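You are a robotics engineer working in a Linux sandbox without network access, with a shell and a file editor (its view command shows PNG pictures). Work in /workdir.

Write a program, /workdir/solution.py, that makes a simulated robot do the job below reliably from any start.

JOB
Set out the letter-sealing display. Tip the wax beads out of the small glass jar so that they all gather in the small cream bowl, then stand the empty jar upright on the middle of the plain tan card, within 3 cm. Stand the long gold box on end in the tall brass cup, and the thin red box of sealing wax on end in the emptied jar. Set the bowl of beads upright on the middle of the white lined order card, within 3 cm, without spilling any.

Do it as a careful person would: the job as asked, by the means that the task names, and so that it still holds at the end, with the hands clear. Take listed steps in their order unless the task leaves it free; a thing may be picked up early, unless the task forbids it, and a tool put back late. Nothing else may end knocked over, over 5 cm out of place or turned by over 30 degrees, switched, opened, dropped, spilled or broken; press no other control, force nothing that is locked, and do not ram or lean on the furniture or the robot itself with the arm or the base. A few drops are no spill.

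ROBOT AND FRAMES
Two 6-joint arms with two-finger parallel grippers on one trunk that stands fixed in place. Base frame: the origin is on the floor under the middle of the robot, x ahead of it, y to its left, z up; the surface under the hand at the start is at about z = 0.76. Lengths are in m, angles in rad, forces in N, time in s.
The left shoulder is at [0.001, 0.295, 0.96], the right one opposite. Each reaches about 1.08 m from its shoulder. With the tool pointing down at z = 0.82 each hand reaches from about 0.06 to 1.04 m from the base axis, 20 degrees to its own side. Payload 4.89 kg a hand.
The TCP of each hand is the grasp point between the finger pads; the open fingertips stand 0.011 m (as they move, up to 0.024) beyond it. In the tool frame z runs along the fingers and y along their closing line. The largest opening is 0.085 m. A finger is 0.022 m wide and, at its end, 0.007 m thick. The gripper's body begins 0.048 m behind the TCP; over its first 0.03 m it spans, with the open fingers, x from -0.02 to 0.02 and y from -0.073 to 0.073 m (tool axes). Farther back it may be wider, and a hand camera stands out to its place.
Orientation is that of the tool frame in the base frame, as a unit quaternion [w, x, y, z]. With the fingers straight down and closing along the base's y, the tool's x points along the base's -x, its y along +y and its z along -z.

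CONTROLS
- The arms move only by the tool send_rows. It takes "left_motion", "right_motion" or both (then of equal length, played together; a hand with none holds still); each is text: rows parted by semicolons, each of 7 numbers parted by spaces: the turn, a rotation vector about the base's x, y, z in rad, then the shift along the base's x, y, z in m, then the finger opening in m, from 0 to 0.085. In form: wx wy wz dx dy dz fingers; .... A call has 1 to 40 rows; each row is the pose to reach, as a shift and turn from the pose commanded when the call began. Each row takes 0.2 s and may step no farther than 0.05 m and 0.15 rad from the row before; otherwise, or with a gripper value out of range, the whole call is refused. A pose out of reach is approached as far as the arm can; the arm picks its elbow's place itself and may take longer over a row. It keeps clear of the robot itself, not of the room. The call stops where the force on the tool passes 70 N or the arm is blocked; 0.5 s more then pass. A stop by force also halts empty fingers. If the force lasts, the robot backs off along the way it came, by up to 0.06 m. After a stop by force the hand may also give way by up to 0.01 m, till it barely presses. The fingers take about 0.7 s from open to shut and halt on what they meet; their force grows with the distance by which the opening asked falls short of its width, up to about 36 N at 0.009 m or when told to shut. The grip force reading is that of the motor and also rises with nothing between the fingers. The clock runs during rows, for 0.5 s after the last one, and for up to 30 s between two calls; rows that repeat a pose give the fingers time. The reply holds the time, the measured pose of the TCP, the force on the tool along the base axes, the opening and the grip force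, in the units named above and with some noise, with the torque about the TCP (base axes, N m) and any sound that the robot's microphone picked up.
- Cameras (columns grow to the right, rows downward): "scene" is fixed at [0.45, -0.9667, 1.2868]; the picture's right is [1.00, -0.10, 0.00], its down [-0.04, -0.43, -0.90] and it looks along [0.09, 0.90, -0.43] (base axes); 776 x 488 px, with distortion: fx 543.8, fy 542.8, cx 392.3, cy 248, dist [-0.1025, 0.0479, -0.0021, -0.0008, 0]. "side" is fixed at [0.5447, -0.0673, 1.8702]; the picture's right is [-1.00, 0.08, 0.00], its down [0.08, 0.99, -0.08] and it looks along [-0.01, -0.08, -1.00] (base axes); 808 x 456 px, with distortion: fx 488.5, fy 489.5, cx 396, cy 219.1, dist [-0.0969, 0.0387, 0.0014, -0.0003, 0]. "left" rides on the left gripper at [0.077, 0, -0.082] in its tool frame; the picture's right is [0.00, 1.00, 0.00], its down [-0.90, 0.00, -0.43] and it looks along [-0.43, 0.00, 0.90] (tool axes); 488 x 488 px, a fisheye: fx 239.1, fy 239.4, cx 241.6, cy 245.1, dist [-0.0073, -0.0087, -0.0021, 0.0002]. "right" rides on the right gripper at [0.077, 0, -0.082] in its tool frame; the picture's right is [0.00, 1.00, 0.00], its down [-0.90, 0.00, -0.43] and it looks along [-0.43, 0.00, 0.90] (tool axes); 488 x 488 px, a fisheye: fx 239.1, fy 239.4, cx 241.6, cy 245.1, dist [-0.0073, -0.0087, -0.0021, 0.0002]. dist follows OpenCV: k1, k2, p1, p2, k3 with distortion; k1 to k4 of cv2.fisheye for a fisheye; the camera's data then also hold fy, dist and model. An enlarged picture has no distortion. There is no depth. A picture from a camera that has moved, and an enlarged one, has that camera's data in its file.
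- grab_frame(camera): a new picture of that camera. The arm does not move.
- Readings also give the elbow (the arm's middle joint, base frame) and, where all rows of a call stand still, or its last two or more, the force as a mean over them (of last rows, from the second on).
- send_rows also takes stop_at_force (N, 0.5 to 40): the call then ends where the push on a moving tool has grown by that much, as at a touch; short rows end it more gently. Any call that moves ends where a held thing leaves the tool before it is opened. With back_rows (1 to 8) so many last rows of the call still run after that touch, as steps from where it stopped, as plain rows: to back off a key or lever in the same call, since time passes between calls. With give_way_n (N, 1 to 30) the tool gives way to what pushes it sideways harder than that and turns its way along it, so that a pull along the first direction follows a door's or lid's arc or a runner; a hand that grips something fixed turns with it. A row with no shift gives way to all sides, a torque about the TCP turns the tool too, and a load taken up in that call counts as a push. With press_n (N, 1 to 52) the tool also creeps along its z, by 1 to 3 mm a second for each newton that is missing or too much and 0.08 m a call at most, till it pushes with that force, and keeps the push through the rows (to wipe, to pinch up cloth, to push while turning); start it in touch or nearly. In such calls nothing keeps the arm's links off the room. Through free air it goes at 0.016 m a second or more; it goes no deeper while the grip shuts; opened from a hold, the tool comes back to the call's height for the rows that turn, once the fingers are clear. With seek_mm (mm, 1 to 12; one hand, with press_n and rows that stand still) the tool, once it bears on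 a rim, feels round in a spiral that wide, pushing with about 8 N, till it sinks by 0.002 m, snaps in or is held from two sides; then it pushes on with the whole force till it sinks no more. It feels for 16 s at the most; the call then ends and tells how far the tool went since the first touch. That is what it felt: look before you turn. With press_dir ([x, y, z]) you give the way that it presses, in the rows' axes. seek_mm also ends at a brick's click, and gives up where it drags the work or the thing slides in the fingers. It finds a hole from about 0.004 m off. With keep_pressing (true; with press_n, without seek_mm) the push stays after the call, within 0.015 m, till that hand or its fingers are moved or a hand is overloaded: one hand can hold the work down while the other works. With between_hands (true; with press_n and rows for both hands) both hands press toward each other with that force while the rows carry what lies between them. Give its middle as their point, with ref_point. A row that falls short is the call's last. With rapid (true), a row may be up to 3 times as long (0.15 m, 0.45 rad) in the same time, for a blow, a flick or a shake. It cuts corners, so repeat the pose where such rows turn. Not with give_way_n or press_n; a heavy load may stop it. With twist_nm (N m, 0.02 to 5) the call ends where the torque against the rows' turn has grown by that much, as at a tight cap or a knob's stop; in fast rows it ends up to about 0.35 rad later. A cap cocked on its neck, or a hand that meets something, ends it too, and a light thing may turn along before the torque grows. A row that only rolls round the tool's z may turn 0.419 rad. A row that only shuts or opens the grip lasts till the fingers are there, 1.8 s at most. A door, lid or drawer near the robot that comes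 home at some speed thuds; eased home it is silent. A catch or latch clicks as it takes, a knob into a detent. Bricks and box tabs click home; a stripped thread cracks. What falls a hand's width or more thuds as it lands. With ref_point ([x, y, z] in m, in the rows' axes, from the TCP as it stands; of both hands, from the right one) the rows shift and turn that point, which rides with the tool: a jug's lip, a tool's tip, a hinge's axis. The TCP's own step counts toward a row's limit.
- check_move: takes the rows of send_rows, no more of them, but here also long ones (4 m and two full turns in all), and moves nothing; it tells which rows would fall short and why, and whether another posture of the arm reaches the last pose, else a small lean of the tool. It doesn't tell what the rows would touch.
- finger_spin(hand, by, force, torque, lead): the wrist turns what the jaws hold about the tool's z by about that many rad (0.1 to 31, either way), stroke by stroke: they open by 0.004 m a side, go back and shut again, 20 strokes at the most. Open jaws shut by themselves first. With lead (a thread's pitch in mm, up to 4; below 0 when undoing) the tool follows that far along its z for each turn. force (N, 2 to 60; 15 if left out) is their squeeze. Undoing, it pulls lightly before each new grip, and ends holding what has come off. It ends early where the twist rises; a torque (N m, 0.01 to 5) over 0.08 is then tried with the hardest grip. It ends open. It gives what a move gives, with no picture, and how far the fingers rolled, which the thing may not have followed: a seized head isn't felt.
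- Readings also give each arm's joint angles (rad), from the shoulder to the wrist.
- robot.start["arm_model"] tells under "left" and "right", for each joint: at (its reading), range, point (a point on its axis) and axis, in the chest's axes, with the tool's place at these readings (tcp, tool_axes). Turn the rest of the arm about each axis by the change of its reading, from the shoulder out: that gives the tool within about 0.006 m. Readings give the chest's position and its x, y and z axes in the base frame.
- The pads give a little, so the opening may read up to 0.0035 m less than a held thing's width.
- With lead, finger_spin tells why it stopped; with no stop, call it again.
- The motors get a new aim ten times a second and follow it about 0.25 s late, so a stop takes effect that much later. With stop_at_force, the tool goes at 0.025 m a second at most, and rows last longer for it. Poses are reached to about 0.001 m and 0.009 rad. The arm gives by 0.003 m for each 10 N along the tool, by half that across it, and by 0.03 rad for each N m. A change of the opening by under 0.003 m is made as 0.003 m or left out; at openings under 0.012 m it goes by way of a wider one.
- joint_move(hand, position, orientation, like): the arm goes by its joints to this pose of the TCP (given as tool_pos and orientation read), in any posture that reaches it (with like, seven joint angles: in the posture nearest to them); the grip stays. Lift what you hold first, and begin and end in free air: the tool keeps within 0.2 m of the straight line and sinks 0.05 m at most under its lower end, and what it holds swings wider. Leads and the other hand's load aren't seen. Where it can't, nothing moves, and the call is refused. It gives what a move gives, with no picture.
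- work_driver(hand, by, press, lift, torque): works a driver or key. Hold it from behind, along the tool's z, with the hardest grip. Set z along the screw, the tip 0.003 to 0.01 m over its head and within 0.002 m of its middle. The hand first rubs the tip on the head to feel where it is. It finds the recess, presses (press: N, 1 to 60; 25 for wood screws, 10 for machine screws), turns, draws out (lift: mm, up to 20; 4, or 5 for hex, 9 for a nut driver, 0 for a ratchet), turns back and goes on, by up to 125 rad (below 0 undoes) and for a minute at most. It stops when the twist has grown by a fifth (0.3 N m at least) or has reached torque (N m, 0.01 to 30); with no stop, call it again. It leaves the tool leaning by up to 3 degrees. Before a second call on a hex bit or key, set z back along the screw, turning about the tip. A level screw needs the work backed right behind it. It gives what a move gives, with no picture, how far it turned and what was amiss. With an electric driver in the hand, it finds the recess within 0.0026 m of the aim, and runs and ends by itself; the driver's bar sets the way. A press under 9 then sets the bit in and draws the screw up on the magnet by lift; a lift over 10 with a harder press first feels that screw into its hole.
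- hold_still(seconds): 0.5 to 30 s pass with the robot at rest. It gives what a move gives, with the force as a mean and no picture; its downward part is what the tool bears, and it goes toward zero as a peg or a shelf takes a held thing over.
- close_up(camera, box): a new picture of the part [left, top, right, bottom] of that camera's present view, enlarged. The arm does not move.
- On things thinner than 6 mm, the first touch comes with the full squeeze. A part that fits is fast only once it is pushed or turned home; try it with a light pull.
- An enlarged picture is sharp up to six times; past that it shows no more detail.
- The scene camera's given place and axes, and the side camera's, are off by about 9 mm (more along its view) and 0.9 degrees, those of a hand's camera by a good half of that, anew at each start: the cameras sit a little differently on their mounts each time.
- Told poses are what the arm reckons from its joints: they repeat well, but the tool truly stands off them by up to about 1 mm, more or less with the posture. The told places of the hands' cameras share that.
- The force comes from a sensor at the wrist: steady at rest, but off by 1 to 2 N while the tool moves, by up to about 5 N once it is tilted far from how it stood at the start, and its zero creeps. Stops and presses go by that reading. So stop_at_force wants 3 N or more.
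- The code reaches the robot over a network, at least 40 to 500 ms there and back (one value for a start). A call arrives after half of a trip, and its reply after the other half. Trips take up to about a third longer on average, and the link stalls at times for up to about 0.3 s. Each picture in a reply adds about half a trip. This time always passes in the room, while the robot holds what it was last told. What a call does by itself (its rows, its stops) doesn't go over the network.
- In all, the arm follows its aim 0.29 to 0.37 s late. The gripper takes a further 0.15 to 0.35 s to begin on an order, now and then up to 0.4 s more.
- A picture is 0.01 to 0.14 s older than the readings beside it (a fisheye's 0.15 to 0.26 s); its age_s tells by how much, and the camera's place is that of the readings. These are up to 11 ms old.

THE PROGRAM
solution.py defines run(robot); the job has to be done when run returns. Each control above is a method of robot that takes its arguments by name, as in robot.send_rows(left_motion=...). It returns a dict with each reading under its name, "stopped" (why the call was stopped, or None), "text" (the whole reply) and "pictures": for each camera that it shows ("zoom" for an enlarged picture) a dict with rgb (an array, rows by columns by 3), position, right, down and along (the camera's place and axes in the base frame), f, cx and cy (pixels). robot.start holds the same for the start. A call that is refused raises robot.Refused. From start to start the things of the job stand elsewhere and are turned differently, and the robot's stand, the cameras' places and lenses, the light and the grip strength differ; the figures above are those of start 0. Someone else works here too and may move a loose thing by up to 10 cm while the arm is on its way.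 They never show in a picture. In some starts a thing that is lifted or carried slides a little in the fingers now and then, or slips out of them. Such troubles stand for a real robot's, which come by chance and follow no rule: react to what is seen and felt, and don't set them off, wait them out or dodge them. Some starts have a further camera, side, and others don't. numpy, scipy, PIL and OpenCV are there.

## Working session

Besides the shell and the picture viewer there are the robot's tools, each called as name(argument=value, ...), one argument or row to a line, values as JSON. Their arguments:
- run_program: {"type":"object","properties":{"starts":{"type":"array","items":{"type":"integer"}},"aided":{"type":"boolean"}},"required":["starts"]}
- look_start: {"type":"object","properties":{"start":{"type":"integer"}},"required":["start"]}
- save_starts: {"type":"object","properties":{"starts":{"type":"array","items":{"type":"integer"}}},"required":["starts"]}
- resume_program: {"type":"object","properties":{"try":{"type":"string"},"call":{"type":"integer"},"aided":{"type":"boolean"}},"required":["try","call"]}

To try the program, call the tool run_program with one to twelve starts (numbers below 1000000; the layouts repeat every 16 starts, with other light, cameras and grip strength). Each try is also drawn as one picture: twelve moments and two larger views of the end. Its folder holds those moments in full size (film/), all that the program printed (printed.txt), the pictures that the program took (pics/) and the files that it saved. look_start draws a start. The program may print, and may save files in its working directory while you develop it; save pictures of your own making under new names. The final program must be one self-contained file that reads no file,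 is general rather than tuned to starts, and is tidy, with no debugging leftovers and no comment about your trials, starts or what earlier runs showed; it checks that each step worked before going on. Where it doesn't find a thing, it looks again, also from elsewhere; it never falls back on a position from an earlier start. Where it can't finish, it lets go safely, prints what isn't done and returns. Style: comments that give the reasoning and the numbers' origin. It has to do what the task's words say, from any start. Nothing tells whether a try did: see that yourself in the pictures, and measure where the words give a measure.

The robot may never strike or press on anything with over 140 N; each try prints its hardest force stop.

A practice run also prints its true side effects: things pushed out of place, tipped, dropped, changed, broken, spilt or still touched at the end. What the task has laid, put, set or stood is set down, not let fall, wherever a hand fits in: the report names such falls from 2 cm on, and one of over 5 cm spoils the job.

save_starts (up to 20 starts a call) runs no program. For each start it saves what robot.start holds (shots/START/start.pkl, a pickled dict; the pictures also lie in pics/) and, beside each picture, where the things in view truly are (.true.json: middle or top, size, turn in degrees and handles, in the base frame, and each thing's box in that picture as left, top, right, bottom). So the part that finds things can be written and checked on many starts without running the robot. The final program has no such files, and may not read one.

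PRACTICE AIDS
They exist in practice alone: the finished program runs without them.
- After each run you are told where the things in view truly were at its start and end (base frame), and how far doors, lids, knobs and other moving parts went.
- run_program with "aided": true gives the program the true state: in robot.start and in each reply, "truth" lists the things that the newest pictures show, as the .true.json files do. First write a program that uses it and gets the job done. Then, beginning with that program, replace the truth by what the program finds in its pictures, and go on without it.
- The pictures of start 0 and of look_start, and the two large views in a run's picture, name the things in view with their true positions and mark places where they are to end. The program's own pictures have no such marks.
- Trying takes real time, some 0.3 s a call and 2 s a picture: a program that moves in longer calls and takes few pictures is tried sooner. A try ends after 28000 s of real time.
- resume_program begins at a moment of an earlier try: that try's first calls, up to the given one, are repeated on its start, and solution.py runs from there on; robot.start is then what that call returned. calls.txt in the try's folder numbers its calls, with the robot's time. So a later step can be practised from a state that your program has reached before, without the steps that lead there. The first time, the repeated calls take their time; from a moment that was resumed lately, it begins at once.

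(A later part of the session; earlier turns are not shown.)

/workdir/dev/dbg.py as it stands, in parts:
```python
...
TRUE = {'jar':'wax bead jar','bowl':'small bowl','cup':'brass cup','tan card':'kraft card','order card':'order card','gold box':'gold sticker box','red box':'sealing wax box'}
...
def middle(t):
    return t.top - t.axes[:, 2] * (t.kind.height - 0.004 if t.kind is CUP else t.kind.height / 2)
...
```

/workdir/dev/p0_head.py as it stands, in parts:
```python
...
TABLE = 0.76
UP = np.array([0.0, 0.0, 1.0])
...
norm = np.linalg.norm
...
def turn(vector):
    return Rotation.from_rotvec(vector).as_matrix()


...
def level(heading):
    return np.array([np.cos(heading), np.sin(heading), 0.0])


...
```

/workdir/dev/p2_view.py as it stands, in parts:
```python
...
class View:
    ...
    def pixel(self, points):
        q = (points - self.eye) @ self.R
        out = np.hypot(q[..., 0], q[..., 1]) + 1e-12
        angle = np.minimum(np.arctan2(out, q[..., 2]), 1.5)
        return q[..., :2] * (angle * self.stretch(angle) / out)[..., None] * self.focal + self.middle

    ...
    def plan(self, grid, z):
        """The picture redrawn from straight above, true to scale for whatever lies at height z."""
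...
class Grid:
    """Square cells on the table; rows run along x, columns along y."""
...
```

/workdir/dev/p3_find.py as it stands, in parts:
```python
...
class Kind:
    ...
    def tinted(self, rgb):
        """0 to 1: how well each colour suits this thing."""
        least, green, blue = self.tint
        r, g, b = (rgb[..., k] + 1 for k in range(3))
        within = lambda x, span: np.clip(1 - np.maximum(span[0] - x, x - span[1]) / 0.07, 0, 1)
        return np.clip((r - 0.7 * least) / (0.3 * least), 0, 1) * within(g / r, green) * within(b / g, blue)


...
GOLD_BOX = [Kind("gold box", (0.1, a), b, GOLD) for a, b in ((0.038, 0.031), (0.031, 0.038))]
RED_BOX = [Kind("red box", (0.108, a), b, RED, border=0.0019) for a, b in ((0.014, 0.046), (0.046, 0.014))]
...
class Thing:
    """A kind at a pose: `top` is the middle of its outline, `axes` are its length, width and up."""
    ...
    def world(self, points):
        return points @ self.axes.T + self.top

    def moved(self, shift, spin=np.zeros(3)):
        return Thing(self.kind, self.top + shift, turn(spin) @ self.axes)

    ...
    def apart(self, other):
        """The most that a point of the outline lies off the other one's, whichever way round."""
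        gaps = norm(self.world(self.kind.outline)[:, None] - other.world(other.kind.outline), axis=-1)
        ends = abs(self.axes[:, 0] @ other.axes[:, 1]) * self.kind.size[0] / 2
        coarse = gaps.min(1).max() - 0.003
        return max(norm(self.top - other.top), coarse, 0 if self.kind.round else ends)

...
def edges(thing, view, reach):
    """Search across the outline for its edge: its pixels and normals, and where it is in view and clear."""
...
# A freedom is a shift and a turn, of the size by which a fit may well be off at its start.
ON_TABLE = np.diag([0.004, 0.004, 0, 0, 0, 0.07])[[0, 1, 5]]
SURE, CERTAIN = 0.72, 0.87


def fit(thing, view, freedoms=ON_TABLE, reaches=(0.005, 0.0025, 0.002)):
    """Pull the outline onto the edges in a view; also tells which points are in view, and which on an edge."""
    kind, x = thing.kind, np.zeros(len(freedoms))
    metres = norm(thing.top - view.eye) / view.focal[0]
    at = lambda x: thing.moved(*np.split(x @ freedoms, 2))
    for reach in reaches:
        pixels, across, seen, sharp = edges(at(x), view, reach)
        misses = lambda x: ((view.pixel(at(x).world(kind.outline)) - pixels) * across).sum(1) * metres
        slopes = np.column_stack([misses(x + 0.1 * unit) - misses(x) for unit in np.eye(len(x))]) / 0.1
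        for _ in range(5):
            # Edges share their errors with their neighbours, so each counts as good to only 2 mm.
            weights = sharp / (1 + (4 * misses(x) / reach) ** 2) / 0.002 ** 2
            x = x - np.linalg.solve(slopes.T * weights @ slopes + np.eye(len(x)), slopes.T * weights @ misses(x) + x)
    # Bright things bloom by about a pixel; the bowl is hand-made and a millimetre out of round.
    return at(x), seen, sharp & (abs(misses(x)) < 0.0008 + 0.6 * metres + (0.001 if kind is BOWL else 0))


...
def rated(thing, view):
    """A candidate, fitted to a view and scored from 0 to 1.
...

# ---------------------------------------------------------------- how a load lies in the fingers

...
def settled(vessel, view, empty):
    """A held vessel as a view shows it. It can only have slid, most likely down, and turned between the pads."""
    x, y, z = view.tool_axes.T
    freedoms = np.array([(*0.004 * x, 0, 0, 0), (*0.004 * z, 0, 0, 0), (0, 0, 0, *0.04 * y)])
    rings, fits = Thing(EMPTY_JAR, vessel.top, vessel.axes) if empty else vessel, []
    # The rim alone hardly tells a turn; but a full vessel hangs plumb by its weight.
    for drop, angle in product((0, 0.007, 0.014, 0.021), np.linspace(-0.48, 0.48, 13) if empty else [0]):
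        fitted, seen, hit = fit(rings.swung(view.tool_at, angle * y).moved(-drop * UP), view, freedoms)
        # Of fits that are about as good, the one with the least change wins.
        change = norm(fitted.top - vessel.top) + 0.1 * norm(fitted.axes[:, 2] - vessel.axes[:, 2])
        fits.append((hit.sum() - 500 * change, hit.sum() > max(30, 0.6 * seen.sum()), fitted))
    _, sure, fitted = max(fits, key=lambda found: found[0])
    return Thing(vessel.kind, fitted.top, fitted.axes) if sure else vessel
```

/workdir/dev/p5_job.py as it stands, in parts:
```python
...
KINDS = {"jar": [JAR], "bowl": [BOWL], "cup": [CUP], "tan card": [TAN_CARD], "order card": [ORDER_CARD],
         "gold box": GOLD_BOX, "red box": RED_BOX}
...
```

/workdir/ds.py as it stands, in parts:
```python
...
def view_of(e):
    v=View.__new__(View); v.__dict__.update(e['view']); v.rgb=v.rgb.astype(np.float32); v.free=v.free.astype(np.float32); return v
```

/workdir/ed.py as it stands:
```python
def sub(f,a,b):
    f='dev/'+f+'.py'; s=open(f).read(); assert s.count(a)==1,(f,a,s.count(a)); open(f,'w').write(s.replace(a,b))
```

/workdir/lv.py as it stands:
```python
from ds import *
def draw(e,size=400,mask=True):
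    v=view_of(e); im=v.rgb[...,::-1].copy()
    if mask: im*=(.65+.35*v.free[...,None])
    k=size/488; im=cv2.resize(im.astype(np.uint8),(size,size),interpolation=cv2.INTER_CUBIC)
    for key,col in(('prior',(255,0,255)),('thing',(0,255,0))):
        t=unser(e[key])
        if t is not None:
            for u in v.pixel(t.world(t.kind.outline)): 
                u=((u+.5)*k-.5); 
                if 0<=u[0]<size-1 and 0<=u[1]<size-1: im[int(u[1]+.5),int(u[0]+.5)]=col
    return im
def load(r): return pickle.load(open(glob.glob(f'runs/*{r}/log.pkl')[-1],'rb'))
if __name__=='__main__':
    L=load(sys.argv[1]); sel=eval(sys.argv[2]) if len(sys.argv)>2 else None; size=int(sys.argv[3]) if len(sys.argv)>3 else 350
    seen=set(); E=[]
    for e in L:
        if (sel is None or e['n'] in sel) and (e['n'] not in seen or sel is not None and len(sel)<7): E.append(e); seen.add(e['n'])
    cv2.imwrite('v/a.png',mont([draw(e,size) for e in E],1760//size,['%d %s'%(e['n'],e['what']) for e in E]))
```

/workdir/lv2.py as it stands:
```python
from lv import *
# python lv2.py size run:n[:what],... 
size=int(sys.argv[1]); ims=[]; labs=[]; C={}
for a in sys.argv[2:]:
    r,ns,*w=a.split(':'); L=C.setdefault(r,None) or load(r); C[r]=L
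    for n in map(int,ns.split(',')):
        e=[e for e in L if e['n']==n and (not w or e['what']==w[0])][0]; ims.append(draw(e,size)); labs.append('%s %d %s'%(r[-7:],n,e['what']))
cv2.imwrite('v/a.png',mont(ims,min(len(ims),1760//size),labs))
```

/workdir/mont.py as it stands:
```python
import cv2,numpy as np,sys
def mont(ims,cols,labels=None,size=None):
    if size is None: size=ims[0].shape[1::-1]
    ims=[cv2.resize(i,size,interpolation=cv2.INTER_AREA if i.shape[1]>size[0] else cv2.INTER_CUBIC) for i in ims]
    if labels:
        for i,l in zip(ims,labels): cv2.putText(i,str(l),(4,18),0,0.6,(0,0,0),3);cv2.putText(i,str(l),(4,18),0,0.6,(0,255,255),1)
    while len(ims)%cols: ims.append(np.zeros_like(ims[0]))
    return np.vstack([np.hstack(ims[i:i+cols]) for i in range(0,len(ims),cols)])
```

```bash
cd /workdir; for s in 168 169 170 171 172 173 175 178 179; do echo "== $s"; grep -E "INJECT|TROUBLE|seek|JAM|SOUND" runs/029_start$s/log.txt | cut -c1-125 | head -24; done
```

```text
== 168
#0 t0 INJECT ir/runs/029_start168 ('jar', 1) [np.str_('bowl'), np.str_('cup')]
#71 t156 INJECT slip jar [ 0.3452 -0.1951  0.8316]
#71 t156 TROUBLE the left arm stopped: the held thing left the tool (made up)
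#75 t162 INJECT move bowl [-0.0365  0.0015  0.    ]
#78 t167 TROUBLE the left arm stopped: it fell short
#94 t195 seek bowl [0.3202 0.0517 0.7845] err[-0.8 0.7 0.5] tilt 0 s1.00
#97 t201 seek jar [ 0.3392 -0.1973  0.8025] err[-0.8 0.7 0.5] tilt 0 s1.00
#172 t362 INJECT move cup [-0.0825 -0.0428  0.    ]
== 169
#0 t0 INJECT ir/runs/029_start169 ('jar', 2) [np.str_('gold box'), np.str_('tan card')]
#75 t159 INJECT slip jar [ 0.4253 -0.1674  0.8357]
#75 t159 TROUBLE the right arm stopped: the held thing left the tool (made up)
#81 t166 TROUBLE the jar has slid in the fingers
#96 t188 seek bowl [ 0.422  -0.0203  0.7845] err[1.0 -0.3 0.5] tilt 0 s1.00
#99 t194 seek jar [ 0.3929 -0.2014  0.8025] err[0.9 0.6 0.5] tilt 0 s1.00
#123 t252 INJECT move tan card [-0.0174 -0.083   0.    ]
== 170
#0 t0 INJECT ir/runs/029_start170 ('jar empty', 1) [np.str_('order card'), np.str_('gold box')]
#90 t189 INJECT slip jar empty [ 0.5694 -0.2248  0.8555]
#90 t189 TROUBLE the right arm stopped: the held thing left the tool (made up)
#98 t201 seek jar [ 0.4633 -0.1699  0.8025] err[-104.7 -25.9 10.5] tilt 90 s0.36
#101 t205 seek jar [ 0.4863 -0.1548  0.8025] err[-81.7 -10.8 10.5] tilt 90 s0.30
#104 t209 seek jar [ 0.4533 -0.1643  0.8025] err[-114.7 -20.3 10.5] tilt 90 s0.32
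#107 t213 seek jar [ 0.4533 -0.1643  0.8025] err[-114.7 -20.3 10.5] tilt 90 s0.32
#110 t217 seek jar [ 0.6826 -0.3763  0.8025] err[114.6 -232.3 10.5] tilt 90 s0.18
#113 t221 seek jar [ 0.6801 -0.3757  0.8025] err[112.1 -231.7 10.5] tilt 90 s0.23
#116 t226 seek jar [ 0.8635 -0.232   0.8025] err[295.5 -88.0 10.5] tilt 90 s0.36
#119 t231 seek jar [ 0.8635 -0.232   0.8025] err[295.5 -88.0 10.5] tilt 90 s0.36
#122 t235 seek jar [ 0.8635 -0.232   0.8025] err[295.5 -88.0 10.5] tilt 90 s0.36
#125 t242 seek jar [ 0.7493 -0.4092  0.8025] err[181.3 -265.2 10.5] tilt 90 s0.31
#128 t248 seek jar [ 0.7493 -0.4092  0.8025] err[181.3 -265.2 10.5] tilt 90 s0.31
#131 t253 seek jar [ 0.7493 -0.4092  0.8025] err[181.3 -265.2 10.5] tilt 90 s0.31
#134 t259 seek jar [ 0.79   -0.381   0.8025] err[222.0 -237.0 10.5] tilt 90 s0.35
#137 t264 seek jar [0.7032 0.0849 0.8025] err[135.2 228.9 10.5] tilt 90 s0.49
#141 t276 seek jar [0.7607 0.0846 0.8025] err[192.7 228.6 10.5] tilt 90 s0.51
#141 t276 TROUBLE the jar isn't to be seen
#145 t286 seek jar [ 0.4905 -0.1661  0.8025] err[-77.5 -22.1 10.5] tilt 90 s0.55
#148 t290 seek jar [ 0.5487 -0.2625  0.8025] err[-19.3 -118.5 10.5] tilt 90 s0.28
#151 t294 seek jar [ 0.4595 -0.1635  0.8025] err[-108.5 -19.5 10.5] tilt 90 s0.36
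#154 t298 seek jar [ 0.4595 -0.1635  0.8025] err[-108.5 -19.5 10.5] tilt 90 s0.36
#157 t302 seek jar [ 0.4595 -0.1635  0.8025] err[-108.5 -19.5 10.5] tilt 90 s0.36
== 171
#0 t0 INJECT ir/runs/029_start171 ('jar empty', 2) [np.str_('order card'), np.str_('jar')]
#58 t98 INJECT move jar [-0.0096  0.0673  0.    ]
#63 t132 TROUBLE the jar isn't where it was
#67 t137 seek jar [ 0.3874 -0.3456  0.8025] err[0.4 -0.6 0.5] tilt 0 s1.00
#101 t204 INJECT slip jar empty [ 0.496  -0.0103  0.8355]
#101 t204 TROUBLE the right arm stopped: the held thing left the tool (made up)
#210 t391 INJECT move order card [-0.0263  0.016   0.    ]
== 172
#0 t0 INJECT ir/runs/029_start172 ('gold box', 1) [np.str_('cup'), np.str_('bowl')]
#71 t169 INJECT move bowl [-0.0251  0.0666  0.    ]
#136 t325 INJECT slip gold box [0.7705 0.1334 0.8572]
#136 t325 TROUBLE the right arm stopped: the held thing left the tool (made up)
#144 t339 seek gold box [0.8114 0.1317 0.7755] err[-1.6 -0.3 0.5] tilt 0 s1.00
#175 t423 INJECT move cup [ 0.043  -0.0413  0.    ]
== 173
#0 t0 INJECT ir/runs/029_start173 ('gold box', 2) [np.str_('order card'), np.str_('jar')]
#58 t102 INJECT move jar [ 0.0213 -0.0712  0.    ]
#63 t137 TROUBLE the jar isn't where it was
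#67 t143 seek jar [ 0.266  -0.0925  0.8025] err[0.0 0.5 0.5] tilt 0 s1.00
#148 t311 SOUND heard: thud
#148 t311 INJECT slip gold box [0.8238 0.0815 1.0039]
#148 t311 TROUBLE the right arm stopped: the held thing left the tool (made up)
#156 t324 seek gold box [0.8122 0.0969 0.7755] err[-0.8 -0.1 0.5] tilt 0 s1.00
#262 t524 INJECT move order card [ 0.0157 -0.0456  0.    ]
#298 t580 seek order card [ 0.5406 -0.2866  0.7605] err[-159.4 -131.6 0.5] tilt 0 s0.31
#301 t585 seek order card [ 0.7007 -0.3265  0.7605] err[0.7 -171.5 0.5] tilt 0 s0.29
#304 t589 seek order card [ 0.7007 -0.3265  0.7605] err[0.7 -171.5 0.5] tilt 0 s0.29
#307 t594 seek order card [ 0.6995 -0.3127  0.7605] err[-0.5 -157.7 0.5] tilt 0 s0.31
#310 t599 seek order card [ 0.6995 -0.3127  0.7605] err[-0.5 -157.7 0.5] tilt 0 s0.31
#313 t604 seek order card [ 0.6995 -0.3126  0.7605] err[-0.5 -157.6 0.5] tilt 0 s0.31
#316 t611 seek order card [0.7245 0.0189 0.7605] err[24.5 173.9 0.5] tilt 0 s0.40
#319 t618 seek order card [ 0.6995 -0.3127  0.7605] err[-0.5 -157.7 0.5] tilt 0 s0.31
#322 t625 seek order card [ 0.6995 -0.3127  0.7605] err[-0.5 -157.7 0.5] tilt 0 s0.31
#325 t634 seek order card [ 0.6995 -0.3127  0.7605] err[-0.5 -157.7 0.5] tilt 0 s0.31
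#328 t642 seek order card [ 0.6995 -0.1543  0.7605] err[-0.5 0.7 0.5] tilt 0 s1.00
== 175
#0 t0 INJECT ir/runs/029_start175 ('red box', 1) [np.str_('tan card'), np.str_('order card')]
#86 t176 INJECT move tan card [0.0339 0.0095 0.    ]
#186 t349 INJECT slip red box [0.807  0.1086 0.8642]
#186 t349 TROUBLE the left arm stopped: the held thing left the tool (made up)
#194 t360 seek red box [0.8047 0.0761 0.783 ] err[0.7 0.1 0.0] tilt 0 s1.00
#245 t440 INJECT move order card [ 0.0247 -0.0679  0.    ]
== 178
#0 t0 INJECT ir/runs/029_start178 ('bowl', 2) [np.str_('gold box'), np.str_('tan card')]
#77 t161 TROUBLE the right arm stopped: stopped in row 7 (right hand): the held thing left the tool; the commanded pose is no
#85 t174 seek jar [ 0.378  -0.1845  0.8025] err[-1.0 -0.5 0.5] tilt 0 s1.00
#109 t230 INJECT move tan card [ 0.0024 -0.0301  0.    ]
#237 t464 INJECT slip bowl [ 0.4106 -0.1055  0.8379]
#237 t464 TROUBLE the right arm stopped: the held thing left the tool (made up)
#245 t477 seek bowl [ 0.3722 -0.0741  0.7845] err[-0.8 -1.1 0.5] tilt 0 s1.00
== 179
#0 t0 INJECT ir/runs/029_start179 ('bowl', 3) [np.str_('red box'), np.str_('gold box')]
#104 t211 INJECT move gold box [-0.0092  0.029   0.    ]
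#108 t218 TROUBLE the gold box isn't where it was
#112 t222 seek gold box [ 0.87   -0.0531  0.7755] err[0.0 -0.1 0.5] tilt 0 s1.00
#203 t367 INJECT slip bowl [ 0.5793 -0.219   0.8499]
#203 t367 TROUBLE the right arm stopped: the held thing left the tool (made up)
#211 t379 seek bowl [ 0.5531 -0.1785  0.7845] err[0.1 0.5 0.5] tilt 0 s1.00
```

```bash
cd /workdir && for s in 174 176 177; do echo "== $s"; grep -E "INJECT|TROUBLE|seek|JAM|SOUND|mishap|grasp|STOP" runs/029_start$s/log.txt | cut -c1-125 | awk '/seek/{n++; if(n>6) next} {print}' | head -30; done
```

```text
== 174
#0 t0 INJECT ir/runs/029_start174 ('gold box', 3) [np.str_('red box'), np.str_('cup')]
#58 t104 grasp jar cost 1.12 right head -156 lean 60 open 0.085 [ 0.4736 -0.0724  0.812 ]
#94 t211 STOP send_rows stopped in row 11 (right hand): the force on the tool changed by as much as
#101 t223 grasp gold box cost 10.11 left head -89 lean 29 open 0.042 [0.8578 0.0685 0.7934]
#115 t256 INJECT move cup [ 0.0114 -0.0287  0.    ]
#124 t270 SOUND heard: thud
#124 t270 INJECT slip gold box [ 0.9421 -0.0301  0.9794]
#124 t270 TROUBLE the left arm stopped: the held thing left the tool (made up)
#126 t271 mishap gold box [ 0.957  -0.031   0.9311] err[18.0 1.0 117.1] tilt 90
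#132 t286 seek gold box [ 0.9374 -0.0239  0.779 ] err[-1.6 8.1 -35.0] tilt 90 s0.30
#135 t292 seek gold box [0.9499 0.097  0.7755] err[10.9 129.0 -38.5] tilt 90 s0.76
#138 t298 seek gold box [0.9397 0.0947 0.7755] err[0.7 126.7 -38.5] tilt 90 s0.67
#141 t304 seek gold box [0.9397 0.0947 0.7755] err[0.7 126.7 -38.5] tilt 90 s0.67
#144 t310 seek gold box [0.9434 0.0955 0.779 ] err[4.4 127.5 -35.0] tilt 90 s0.69
#148 t325 seek gold box [0.93   0.0935 0.779 ] err[-9.0 125.5 -35.0] tilt 90 s0.73
#177 t417 TROUBLE the gold box isn't to be seen
#195 t454 grasp gold box INF
#195 t454 TROUBLE there is no room to take the gold box
#201 t465 grasp gold box cost 3.12 left head -89 lean 15 open 0.045 [0.9298 0.1149 0.8007]
#205 t480 TROUBLE the gold box isn't where it was
#253 t607 TROUBLE the gold box isn't to be seen
#300 t740 TROUBLE the gold box isn't to be seen
#347 t876 TROUBLE the gold box isn't to be seen
== 176
#0 t0 INJECT ir/runs/029_start176 ('red box', 2) [np.str_('bowl'), np.str_('red box')]
#58 t101 grasp jar cost 0.97 right head 108 lean 60 open 0.085 [ 0.4096 -0.3083  0.812 ]
#71 t148 INJECT move bowl [ 0.0658 -0.0688  0.    ]
#97 t205 STOP send_rows stopped in row 12 (right hand): the force on the tool changed by as much as
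#104 t216 grasp gold box cost 6.54 right head -1 lean 22 open 0.046 [0.8222 0.0835 0.7983]
#142 t288 INJECT move red box [-0.0144 -0.0425  0.    ]
#142 t288 grasp red box cost 1.66 left head -90 lean 29 open 0.028 [ 0.8725 -0.0282  0.8047]
#147 t305 TROUBLE the red box isn't where it was
#151 t310 seek red box [ 0.8684 -0.2173  0.767 ] err[-18.6 -190.3 -16.0] tilt 0 s0.83
#154 t315 seek red box [ 0.8675 -0.1958  0.767 ] err[-19.5 -168.8 -16.0] tilt 0 s0.93
#154 t315 grasp red box cost 2.93 right head 89 lean 36 open 0.060 [ 0.8666 -0.2378  0.7861]
#159 t330 TROUBLE the red box isn't where it was
#163 t334 seek red box [ 0.8873 -0.0295  0.783 ] err[0.3 -2.5 0.0] tilt 0 s1.00
#163 t334 grasp red box cost 2.48 right head 97 lean 22 open 0.028 [ 0.8936 -0.0771  0.8048]
#181 t364 INJECT slip red box [ 0.8106 -0.0874  0.9649]
#181 t364 TROUBLE the right arm stopped: the held thing left the tool (made up)
#183 t366 mishap red box [ 0.8001 -0.0496  0.9295] err[-2.9 31.4 102.5] tilt 0
#186 t372 TROUBLE the right arm doesn't reach that far
#186 t372 TROUBLE the right arm doesn't reach that far
#186 t372 TROUBLE the right arm doesn't reach that far
#186 t372 TROUBLE the right arm doesn't reach that far
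#186 t372 TROUBLE the right arm doesn't reach that far
== 177
#0 t0 INJECT ir/runs/029_start177 ('red box', 3) [np.str_('tan card'), np.str_('order card')]
#58 t98 grasp jar cost 1.88 right head 120 lean 60 open 0.085 [ 0.3746 -0.2153  0.812 ]
#86 t183 INJECT move tan card [ 0.0106 -0.0404  0.    ]
#97 t199 STOP send_rows stopped in row 9 (right hand): the force on the tool changed by as much as 
#104 t210 grasp red box cost 2.45 left head -180 lean 12 open 0.022 [0.8181 0.1717 0.8142]
#117 t239 STOP send_rows stopped in row 8 (left hand): the force on the tool changed by as much as w
#121 t246 grasp gold box cost 5.68 right head -2 lean 22 open 0.052 [0.773  0.1346 0.7983]
#160 t318 grasp red box cost 2.51 right head 0 lean 29 open 0.028 [0.7857 0.2177 0.8097]
#182 t349 INJECT slip red box [0.6474 0.1453 0.9609]
#182 t349 TROUBLE the right arm stopped: the held thing left the tool (made up)
#184 t350 mishap red box [0.6798 0.1457 0.9234] err[6.8 -61.3 106.4] tilt 86
#190 t362 seek red box [0.6536 0.2237 0.767 ] err[-19.4 16.7 -50.0] tilt 86 s0.25
#193 t366 seek red box [0.6054 0.3198 0.783 ] err[-67.6 112.8 -34.0] tilt 86 s0.17
#196 t371 seek red box [0.7024 0.1895 0.783 ] err[29.4 -17.5 -34.0] tilt 86 s0.27
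#199 t376 seek red box [0.7024 0.1895 0.783 ] err[29.4 -17.5 -34.0] tilt 86 s0.27
#202 t382 seek red box [0.6054 0.3198 0.783 ] err[-67.6 112.8 -34.0] tilt 86 s0.17
#205 t387 seek red box [0.6054 0.3198 0.783 ] err[-67.6 112.8 -34.0] tilt 86 s0.17
#235 t478 TROUBLE the red box isn't to be seen
#260 t531 grasp red box cost 4.19 right head -91 lean 22 open 0.050 [ 0.4912 -0.1424  0.7863]
#264 t544 TROUBLE the red box isn't where it was
#313 t661 TROUBLE the red box isn't to be seen
#360 t787 TROUBLE the red box isn't to be seen
#407 t913 TROUBLE the red box isn't to be seen
```

```bash
cd /workdir && python lv2.py 440 029_start177:190,193,196:seek 029_start176:151:seek 029_start176:154:seek 029_start173:298,307,328:seek
```

```text
(no output)
```

View /workdir/v/a.png

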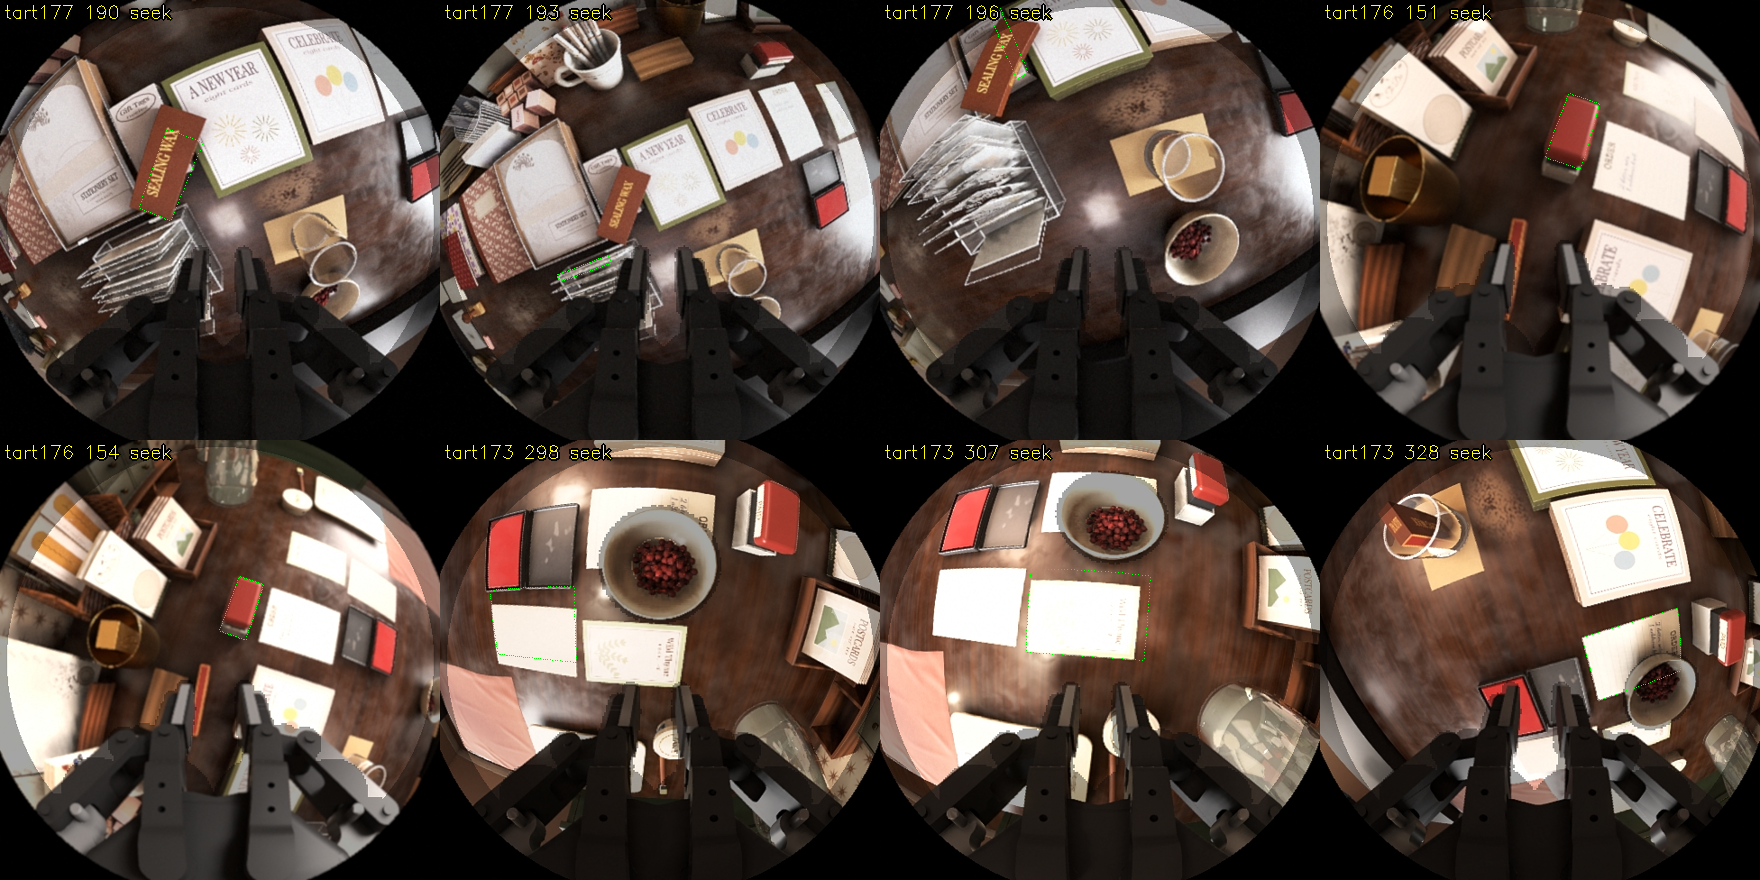

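```bash
cd /workdir && cp -r dev bak/08 && cat ds.py && grep -n "fit(" dev/p*.py && python - <<'EOF'
from ed import sub
sub('p3_find', '''def fit(thing, view, freedoms=ON_TABLE, reaches=(0.005, 0.0025, 0.002)):
    """Pull the outline onto the edges in a view; also tells which points are in view, and which on an edge."""
    kind, x = thing.kind, np.zeros(len(freedoms))
    metres = norm(thing.top - view.eye) / view.focal[0]
    at = lambda x: thing.moved(*np.split(x @ freedoms, 2))
    for reach in reaches:
        pixels, across, seen, sharp = edges(at(x), view, reach)
        misses = lambda x: ((view.pixel(at(x).world(kind.outline)) - pixels) * across).sum(1) * metres
''', '''def fit(thing, *views, freedoms=ON_TABLE):
    """Pull the outline onto the edges in the views; also tells which points are in view, and which on an edge."""
    kind, x = thing.kind, np.zeros(len(freedoms))
    metres = np.repeat([norm(thing.top - view.eye) / view.focal[0] for view in views], len(kind.outline))
    at = lambda x: thing.moved(*np.split(x @ freedoms, 2))
    drawn = lambda points: np.vstack([view.pixel(points) for view in views])
    for reach in (0.005, 0.0025, 0.002):
        pixels, across, seen, sharp = map(np.concatenate, zip(*[edges(at(x), view, reach) for view in views]))
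        misses = lambda x: ((drawn(at(x).world(kind.outline)) - pixels) * across).sum(1) * metres
''')
sub('p3_find', "ON_TABLE = np.diag([0.004, 0.004, 0, 0, 0, 0.07])[[0, 1, 5]]\n", "ANYHOW = np.diag([0.004, 0.004, 0.004, 0.07, 0.07, 0.07])\nON_TABLE = ANYHOW[[0, 1, 5]]\n")
sub('p3_find', "moved(-drop * UP), view, freedoms)", "moved(-drop * UP), view, freedoms=freedoms)")
sub('p3_find', '''# ---------------------------------------------------------------- how a load lies''', '''def fallen(kinds, views, near):
    """Likely poses of a box that may lie anyhow near a place, on top of other things too.

    All of it lies where every view shows its colour, and that space ends close round it.
    """
    grid, kind = Grid(near[:2] - 0.18, near[:2] + 0.18, 0.003), kinds[0]
    hull = np.zeros((*grid.shape, 44))
    for k in range(1, 43):
        plans = [view.plan(grid, TABLE + k * grid.cell) for view in views]
        tint = sum(kind.tinted(rgb) * free for rgb, free in plans)
        hull[..., k] = (tint / np.maximum(sum(free for _, free in plans), 2)) ** 3
    corner, half = np.append(grid.xy[0, 0], TABLE), np.append(kind.size, kind.height) / 2
    lattice = np.array(list(product(np.linspace(-1, 1, 9), (-1, 0, 1), (-1, 0, 1))))
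    shell = lattice[abs(lattice).max(1) == 1]
    points = np.vstack([lattice * (half - 0.002), shell * half + 0.005 * np.trunc(shell)])
    weights = np.concatenate([np.full(len(lattice), 1 / len(lattice)), np.full(len(shell), -0.7 / len(shell))])

    def worth(middles, turns):
        cells = np.rint((points @ turns.inv().as_matrix() + middles[:, None] - corner) / grid.cell).astype(int)
        return hull[tuple(cells.clip(0, np.array(hull.shape) - 1).T)].T @ weights

    # Many tries at once start in that space and climb by ever smaller random steps, from 15 mm and 0.3 rad down.
    dice, count = np.random.default_rng(0), 500
    chance = hull.ravel() ** 2 + 1e-9
    starts = np.unravel_index(dice.choice(hull.size, count, p=chance / chance.sum()), hull.shape)
    middles = corner + grid.cell * np.column_stack(starts)
    turns = Rotation.from_euler("xyz", dice.uniform(-1, 1, (count, 3)) * [np.pi, 0.4, np.pi])
    best = worth(middles, turns)
    for size in np.geomspace(1, 0.07, 200):
        steps = size * dice.normal(size=(count, 6)) * (dice.random((count, 6)) < 0.4)
        tried = middles + 0.015 * steps[:, :3], turns * Rotation.from_rotvec(steps[:, 3:] * [0.6, 0.3, 0.3])
        value = worth(*tried)
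        better = np.nonzero(value > best)[0]
        middles[better], turns[better], best[better] = tried[0][better], tried[1][better], value[better]
    found = []
    for k in np.argsort(-best)[:100]:
        # Of its four long faces, the one that looks up counts as its top.
        rolls = [turns[k].as_matrix() @ turn(quarter * np.pi / 2 * level(0)) for quarter in range(4)]
        quarter = np.argmax([axes[2, 2] for axes in rolls])
        kind, axes = kinds[quarter % 2], rolls[quarter]
        box = Thing(kind, middles[k] + kind.height / 2 * axes[:, 2], axes)
        if axes[2, 2] > 0.6 and all(box.apart(other) > 0.005 for other in found):
            found.append(box)
    return found[:8]


# ---------------------------------------------------------------- how a load lies''')
EOF
cat > t41.py <<'EOF'
from lv import *
import time
def seeks(run):
    L=load(run); out=[]; cur=[]
    for e in L:
        if e['what']=='seek' and 'box' in e['name']: cur.append(e)
        elif cur: out.append(cur); cur=[]
    return out+[cur]*bool(cur)
def rep(t,T): return 'd%.1f t%.0f/%s'%(1000*norm(middle(t)-T['centre']),np.degrees(np.arccos(t.axes[2,2] if t.kind in (GOLD_BOX[0],RED_BOX[0]) else abs(t.axes[2,1]))),T['tilt'])
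if __name__=='__main__':
  for run in sys.argv[1:]:
    for E in seeks(run)[:2]:
        name=E[0]['name']; T=E[min(2,len(E)-1)]['truth'][TRUE[name]]
        for n in (2,3,4):
            if n>len(E): break
            views=[view_of(e) for e in E[:n]]; t0=time.time()
            C=fallen(KINDS[name],views,np.array(T['centre'])+[.03,-.04,0]); t1=time.time()
            res=[]
            for c in C:
                f=fit(c,*views,freedoms=ANYHOW)[0]; res.append((sorted([rated(f,v)[0] for v in views])[::-1],rep(c,T),rep(f,T)))
            print(run,name,n,'%.1fs %.1fs'%(t1-t0,time.time()-t1),len(C))
            for r in res[:4]: print('    ',np.round(r[0],2),r[1],'->',r[2])
EOF
OMP_NUM_THREADS=1 python t41.py 029_start177 029_start176 029_start174
```

```text
import pickle,glob,os,time,sys
for f in ['p0_head','p2_view','p3_find','p1_arm','p4_plan','p5_job','dbg']: exec(compile(open(f'dev/{f}.py').read(),f,'exec'))
from mont import mont
def say(*a): pass
FS=sorted(glob.glob('runs/00[45]*/survey.pkl'))
def cam_in_tool(st,side):
    c,R=camera_pose(st['pictures'][side]); T=Rotation.from_quat(np.roll(st[side+'_orientation'],-1)).as_matrix()
    return T.T@(c-st[side+'_tool_pos']),T.T@R
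def get(f):
    d=pickle.load(open(f,'rb')); vs=[]; c=f.replace('survey.pkl','mounts.pkl')
    ms=pickle.load(open(c,'rb')) if os.path.exists(c) else {}
    for side in('right','left'):
        v=[View(p,cam_in_tool(d['start'],side),ms.get(side,np.zeros(6)),OPEN) for p in d[side]]
        if side not in ms: ms[side]=calibrate(v)
        vs+=v
    pickle.dump(ms,open(c,'wb'))
    return vs,d['truth']
ALLK=[JAR,BOWL,CUP,TAN_CARD,ORDER_CARD]+GOLD_BOX+RED_BOX
def unser(t):
    if t is None: return None
    k=[k for k in ALLK if k.name==t[0] and k.size==t[1]] or [k for k in ALLK if k.name==t[0]]
    return Thing(k[0],t[3],t[4])
class Fake:
    def __init__(s,start): s.start=start
def job_of(f):
    c=f.replace('survey.pkl','job2.pkl'); d=pickle.load(open(f,'rb')); j=Job(Fake(d['start'])); j.poured=False
    if not os.path.exists(c):
        vs=get(f)[0]; th={n:find(k,vs)[1] for n,k in KINDS.items()}; r=Relief.__new__(Relief)
        pickle.dump(({n:ser(t) for n,t in th.items()},r.sweep(vs)),open(c,'wb'))
    th,(layer,sure)=pickle.load(open(c,'rb')); j.relief=Relief.__new__(Relief); j.relief.layer,j.relief.sure=layer,sure
    j.things={n:unser(t) for n,t in th.items()}; j.relief.leave_out(j.things.values())
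    return j
def view_of(e):
    v=View.__new__(View); v.__dict__.update(e['view']); v.rgb=v.rgb.astype(np.float32); v.free=v.free.astype(np.float32); return v
dev/p3_find.py:216:def fit(thing, view, freedoms=ON_TABLE, reaches=(0.005, 0.0025, 0.002)):
dev/p3_find.py:246:    thing, seen, hit = fit(thing, view)
dev/p3_find.py:263:    fitted, seen, hit = fit(thing, view)
dev/p3_find.py:362:            line = np.polyfit(rows[:last - 5], places[side], 1, w=trust[side] / (1 + (miss[side] / 1.5) ** 2) + 1e-6)
dev/p3_find.py:389:        fitted, seen, hit = fit(rings.swung(view.tool_at, angle * y).moved(-drop * UP), view, freedoms)
029_start177 red box 2 1.2s 0.1s 8
     [0.34 0.33] d38.1 t20/86 -> d37.6 t20/86
     [0.36 0.34] d39.8 t3/86 -> d33.0 t3/86
     [0.75 0.72] d32.6 t9/86 -> d25.9 t9/86
     [0.8  0.62] d33.9 t24/86 -> d30.8 t24/86
029_start177 red box 3 1.2s 0.2s 8
     [0.64 0.61 0.56] d11.3 t73/86 -> d10.1 t75/86
     [0.75 0.69 0.59] d9.1 t77/86 -> d1.4 t79/86
     [0.93 0.61 0.6 ] d8.6 t70/86 -> d2.4 t72/86
     [0.61 0.61 0.6 ] d7.5 t68/86 -> d3.3 t71/86
029_start177 red box 4 1.3s 0.3s 8
     [0.92 0.48 0.39 0.27] d10.1 t70/86 -> d6.4 t68/86
     [0.78 0.63 0.62 0.59] d12.3 t71/86 -> d5.3 t71/86
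     [0.8  0.76 0.63 0.61] d8.3 t68/86 -> d2.9 t69/86
     [0.7  0.61 0.6  0.4 ] d11.1 t75/86 -> d8.0 t74/86
029_start177 red box 2 1.0s 0.1s 8
     [0. 0.] d272.7 t30/86 -> d272.7 t30/86
     [0. 0.] d280.9 t14/86 -> d280.9 t14/86
     [0. 0.] d272.3 t13/86 -> d272.3 t13/86
     [0. 0.] d270.6 t30/86 -> d270.6 t30/86
029_start177 red box 3 1.1s 0.2s 8
     [0. 0. 0.] d272.7 t30/86 -> d272.7 t30/86
     [0. 0. 0.] d280.9 t14/86 -> d280.9 t14/86
     [0. 0. 0.] d272.3 t13/86 -> d272.3 t13/86
     [0. 0. 0.] d270.6 t30/86 -> d270.6 t30/86
029_start177 red box 4 1.2s 0.2s 8
     [0. 0. 0. 0.] d272.7 t30/86 -> d272.7 t30/86
     [0. 0. 0. 0.] d280.9 t14/86 -> d280.9 t14/86
     [0. 0. 0. 0.] d272.3 t13/86 -> d272.3 t13/86
     [0. 0. 0. 0.] d270.6 t30/86 -> d270.6 t30/86
029_start176 red box 2 0.7s 0.1s 8
     [0.37 0.31] d159.6 t85/0 -> d159.5 t89/0
     [0.41 0.38] d165.4 t81/0 -> d166.5 t84/0
     [0.4 0.3] d160.0 t80/0 -> d162.0 t81/0
     [0.48 0.38] d165.0 t83/0 -> d168.1 t82/0
029_start174 gold box 2 0.7s 0.0s 0
029_start174 gold box 3 0.8s 0.2s 8
     [0.19 0.04 0.02] d26.8 t82/90 -> d29.0 t84/90
     [0.2  0.14 0.03] d31.9 t82/90 -> d31.4 t84/90
     [0.12 0.11 0.05] d29.9 t85/90 -> d30.0 t86/90
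     [0.22 0.12 0.04] d28.6 t51/90 -> d30.3 t46/90
029_start174 gold box 4 0.8s 0.2s 8
     [0.21 0.16 0.15 0.05] d37.6 t79/90 -> d35.6 t76/90
     [0.2  0.06 0.06 0.03] d45.1 t78/90 -> d43.5 t79/90
     [0.27 0.18 0.09 0.09] d55.1 t83/90 -> d52.6 t85/90
     [0.41 0.32 0.21 0.12] d41.8 t84/90 -> d43.7 t86/90
029_start174 gold box 2 0.7s 0.1s 8
     [0.29 0.03] d38.2 t89/90 -> d35.0 t89/90
     [0.33 0.04] d35.6 t52/90 -> d34.6 t54/90
     [0.3  0.03] d33.3 t87/90 -> d30.6 t88/90
     [0.31 0.03] d43.3 t53/90 -> d41.3 t57/90
029_start174 gold box 3 0.9s 0.2s 8
     [0.48 0.27 0.  ] d26.0 t87/90 -> d25.2 t87/90
     [0.05 0.03 0.  ] d45.3 t89/90 -> d44.0 t86/90
     [0.36 0.14 0.  ] d37.4 t49/90 -> d37.0 t49/90
     [0.44 0.25 0.  ] d34.9 t86/90 -> d34.8 t87/90
029_start174 gold box 4 1.0s 0.2s 8
     [0.31 0.24 0.13 0.  ] d36.1 t51/90 -> d36.3 t50/90
     [0.35 0.11 0.09 0.  ] d32.5 t50/90 -> d32.7 t50/90
     [0.27 0.21 0.11 0.  ] d32.8 t49/90 -> d32.9 t50/90
     [0.27 0.21 0.19 0.  ] d27.1 t86/90 -> d26.2 t86/90
```

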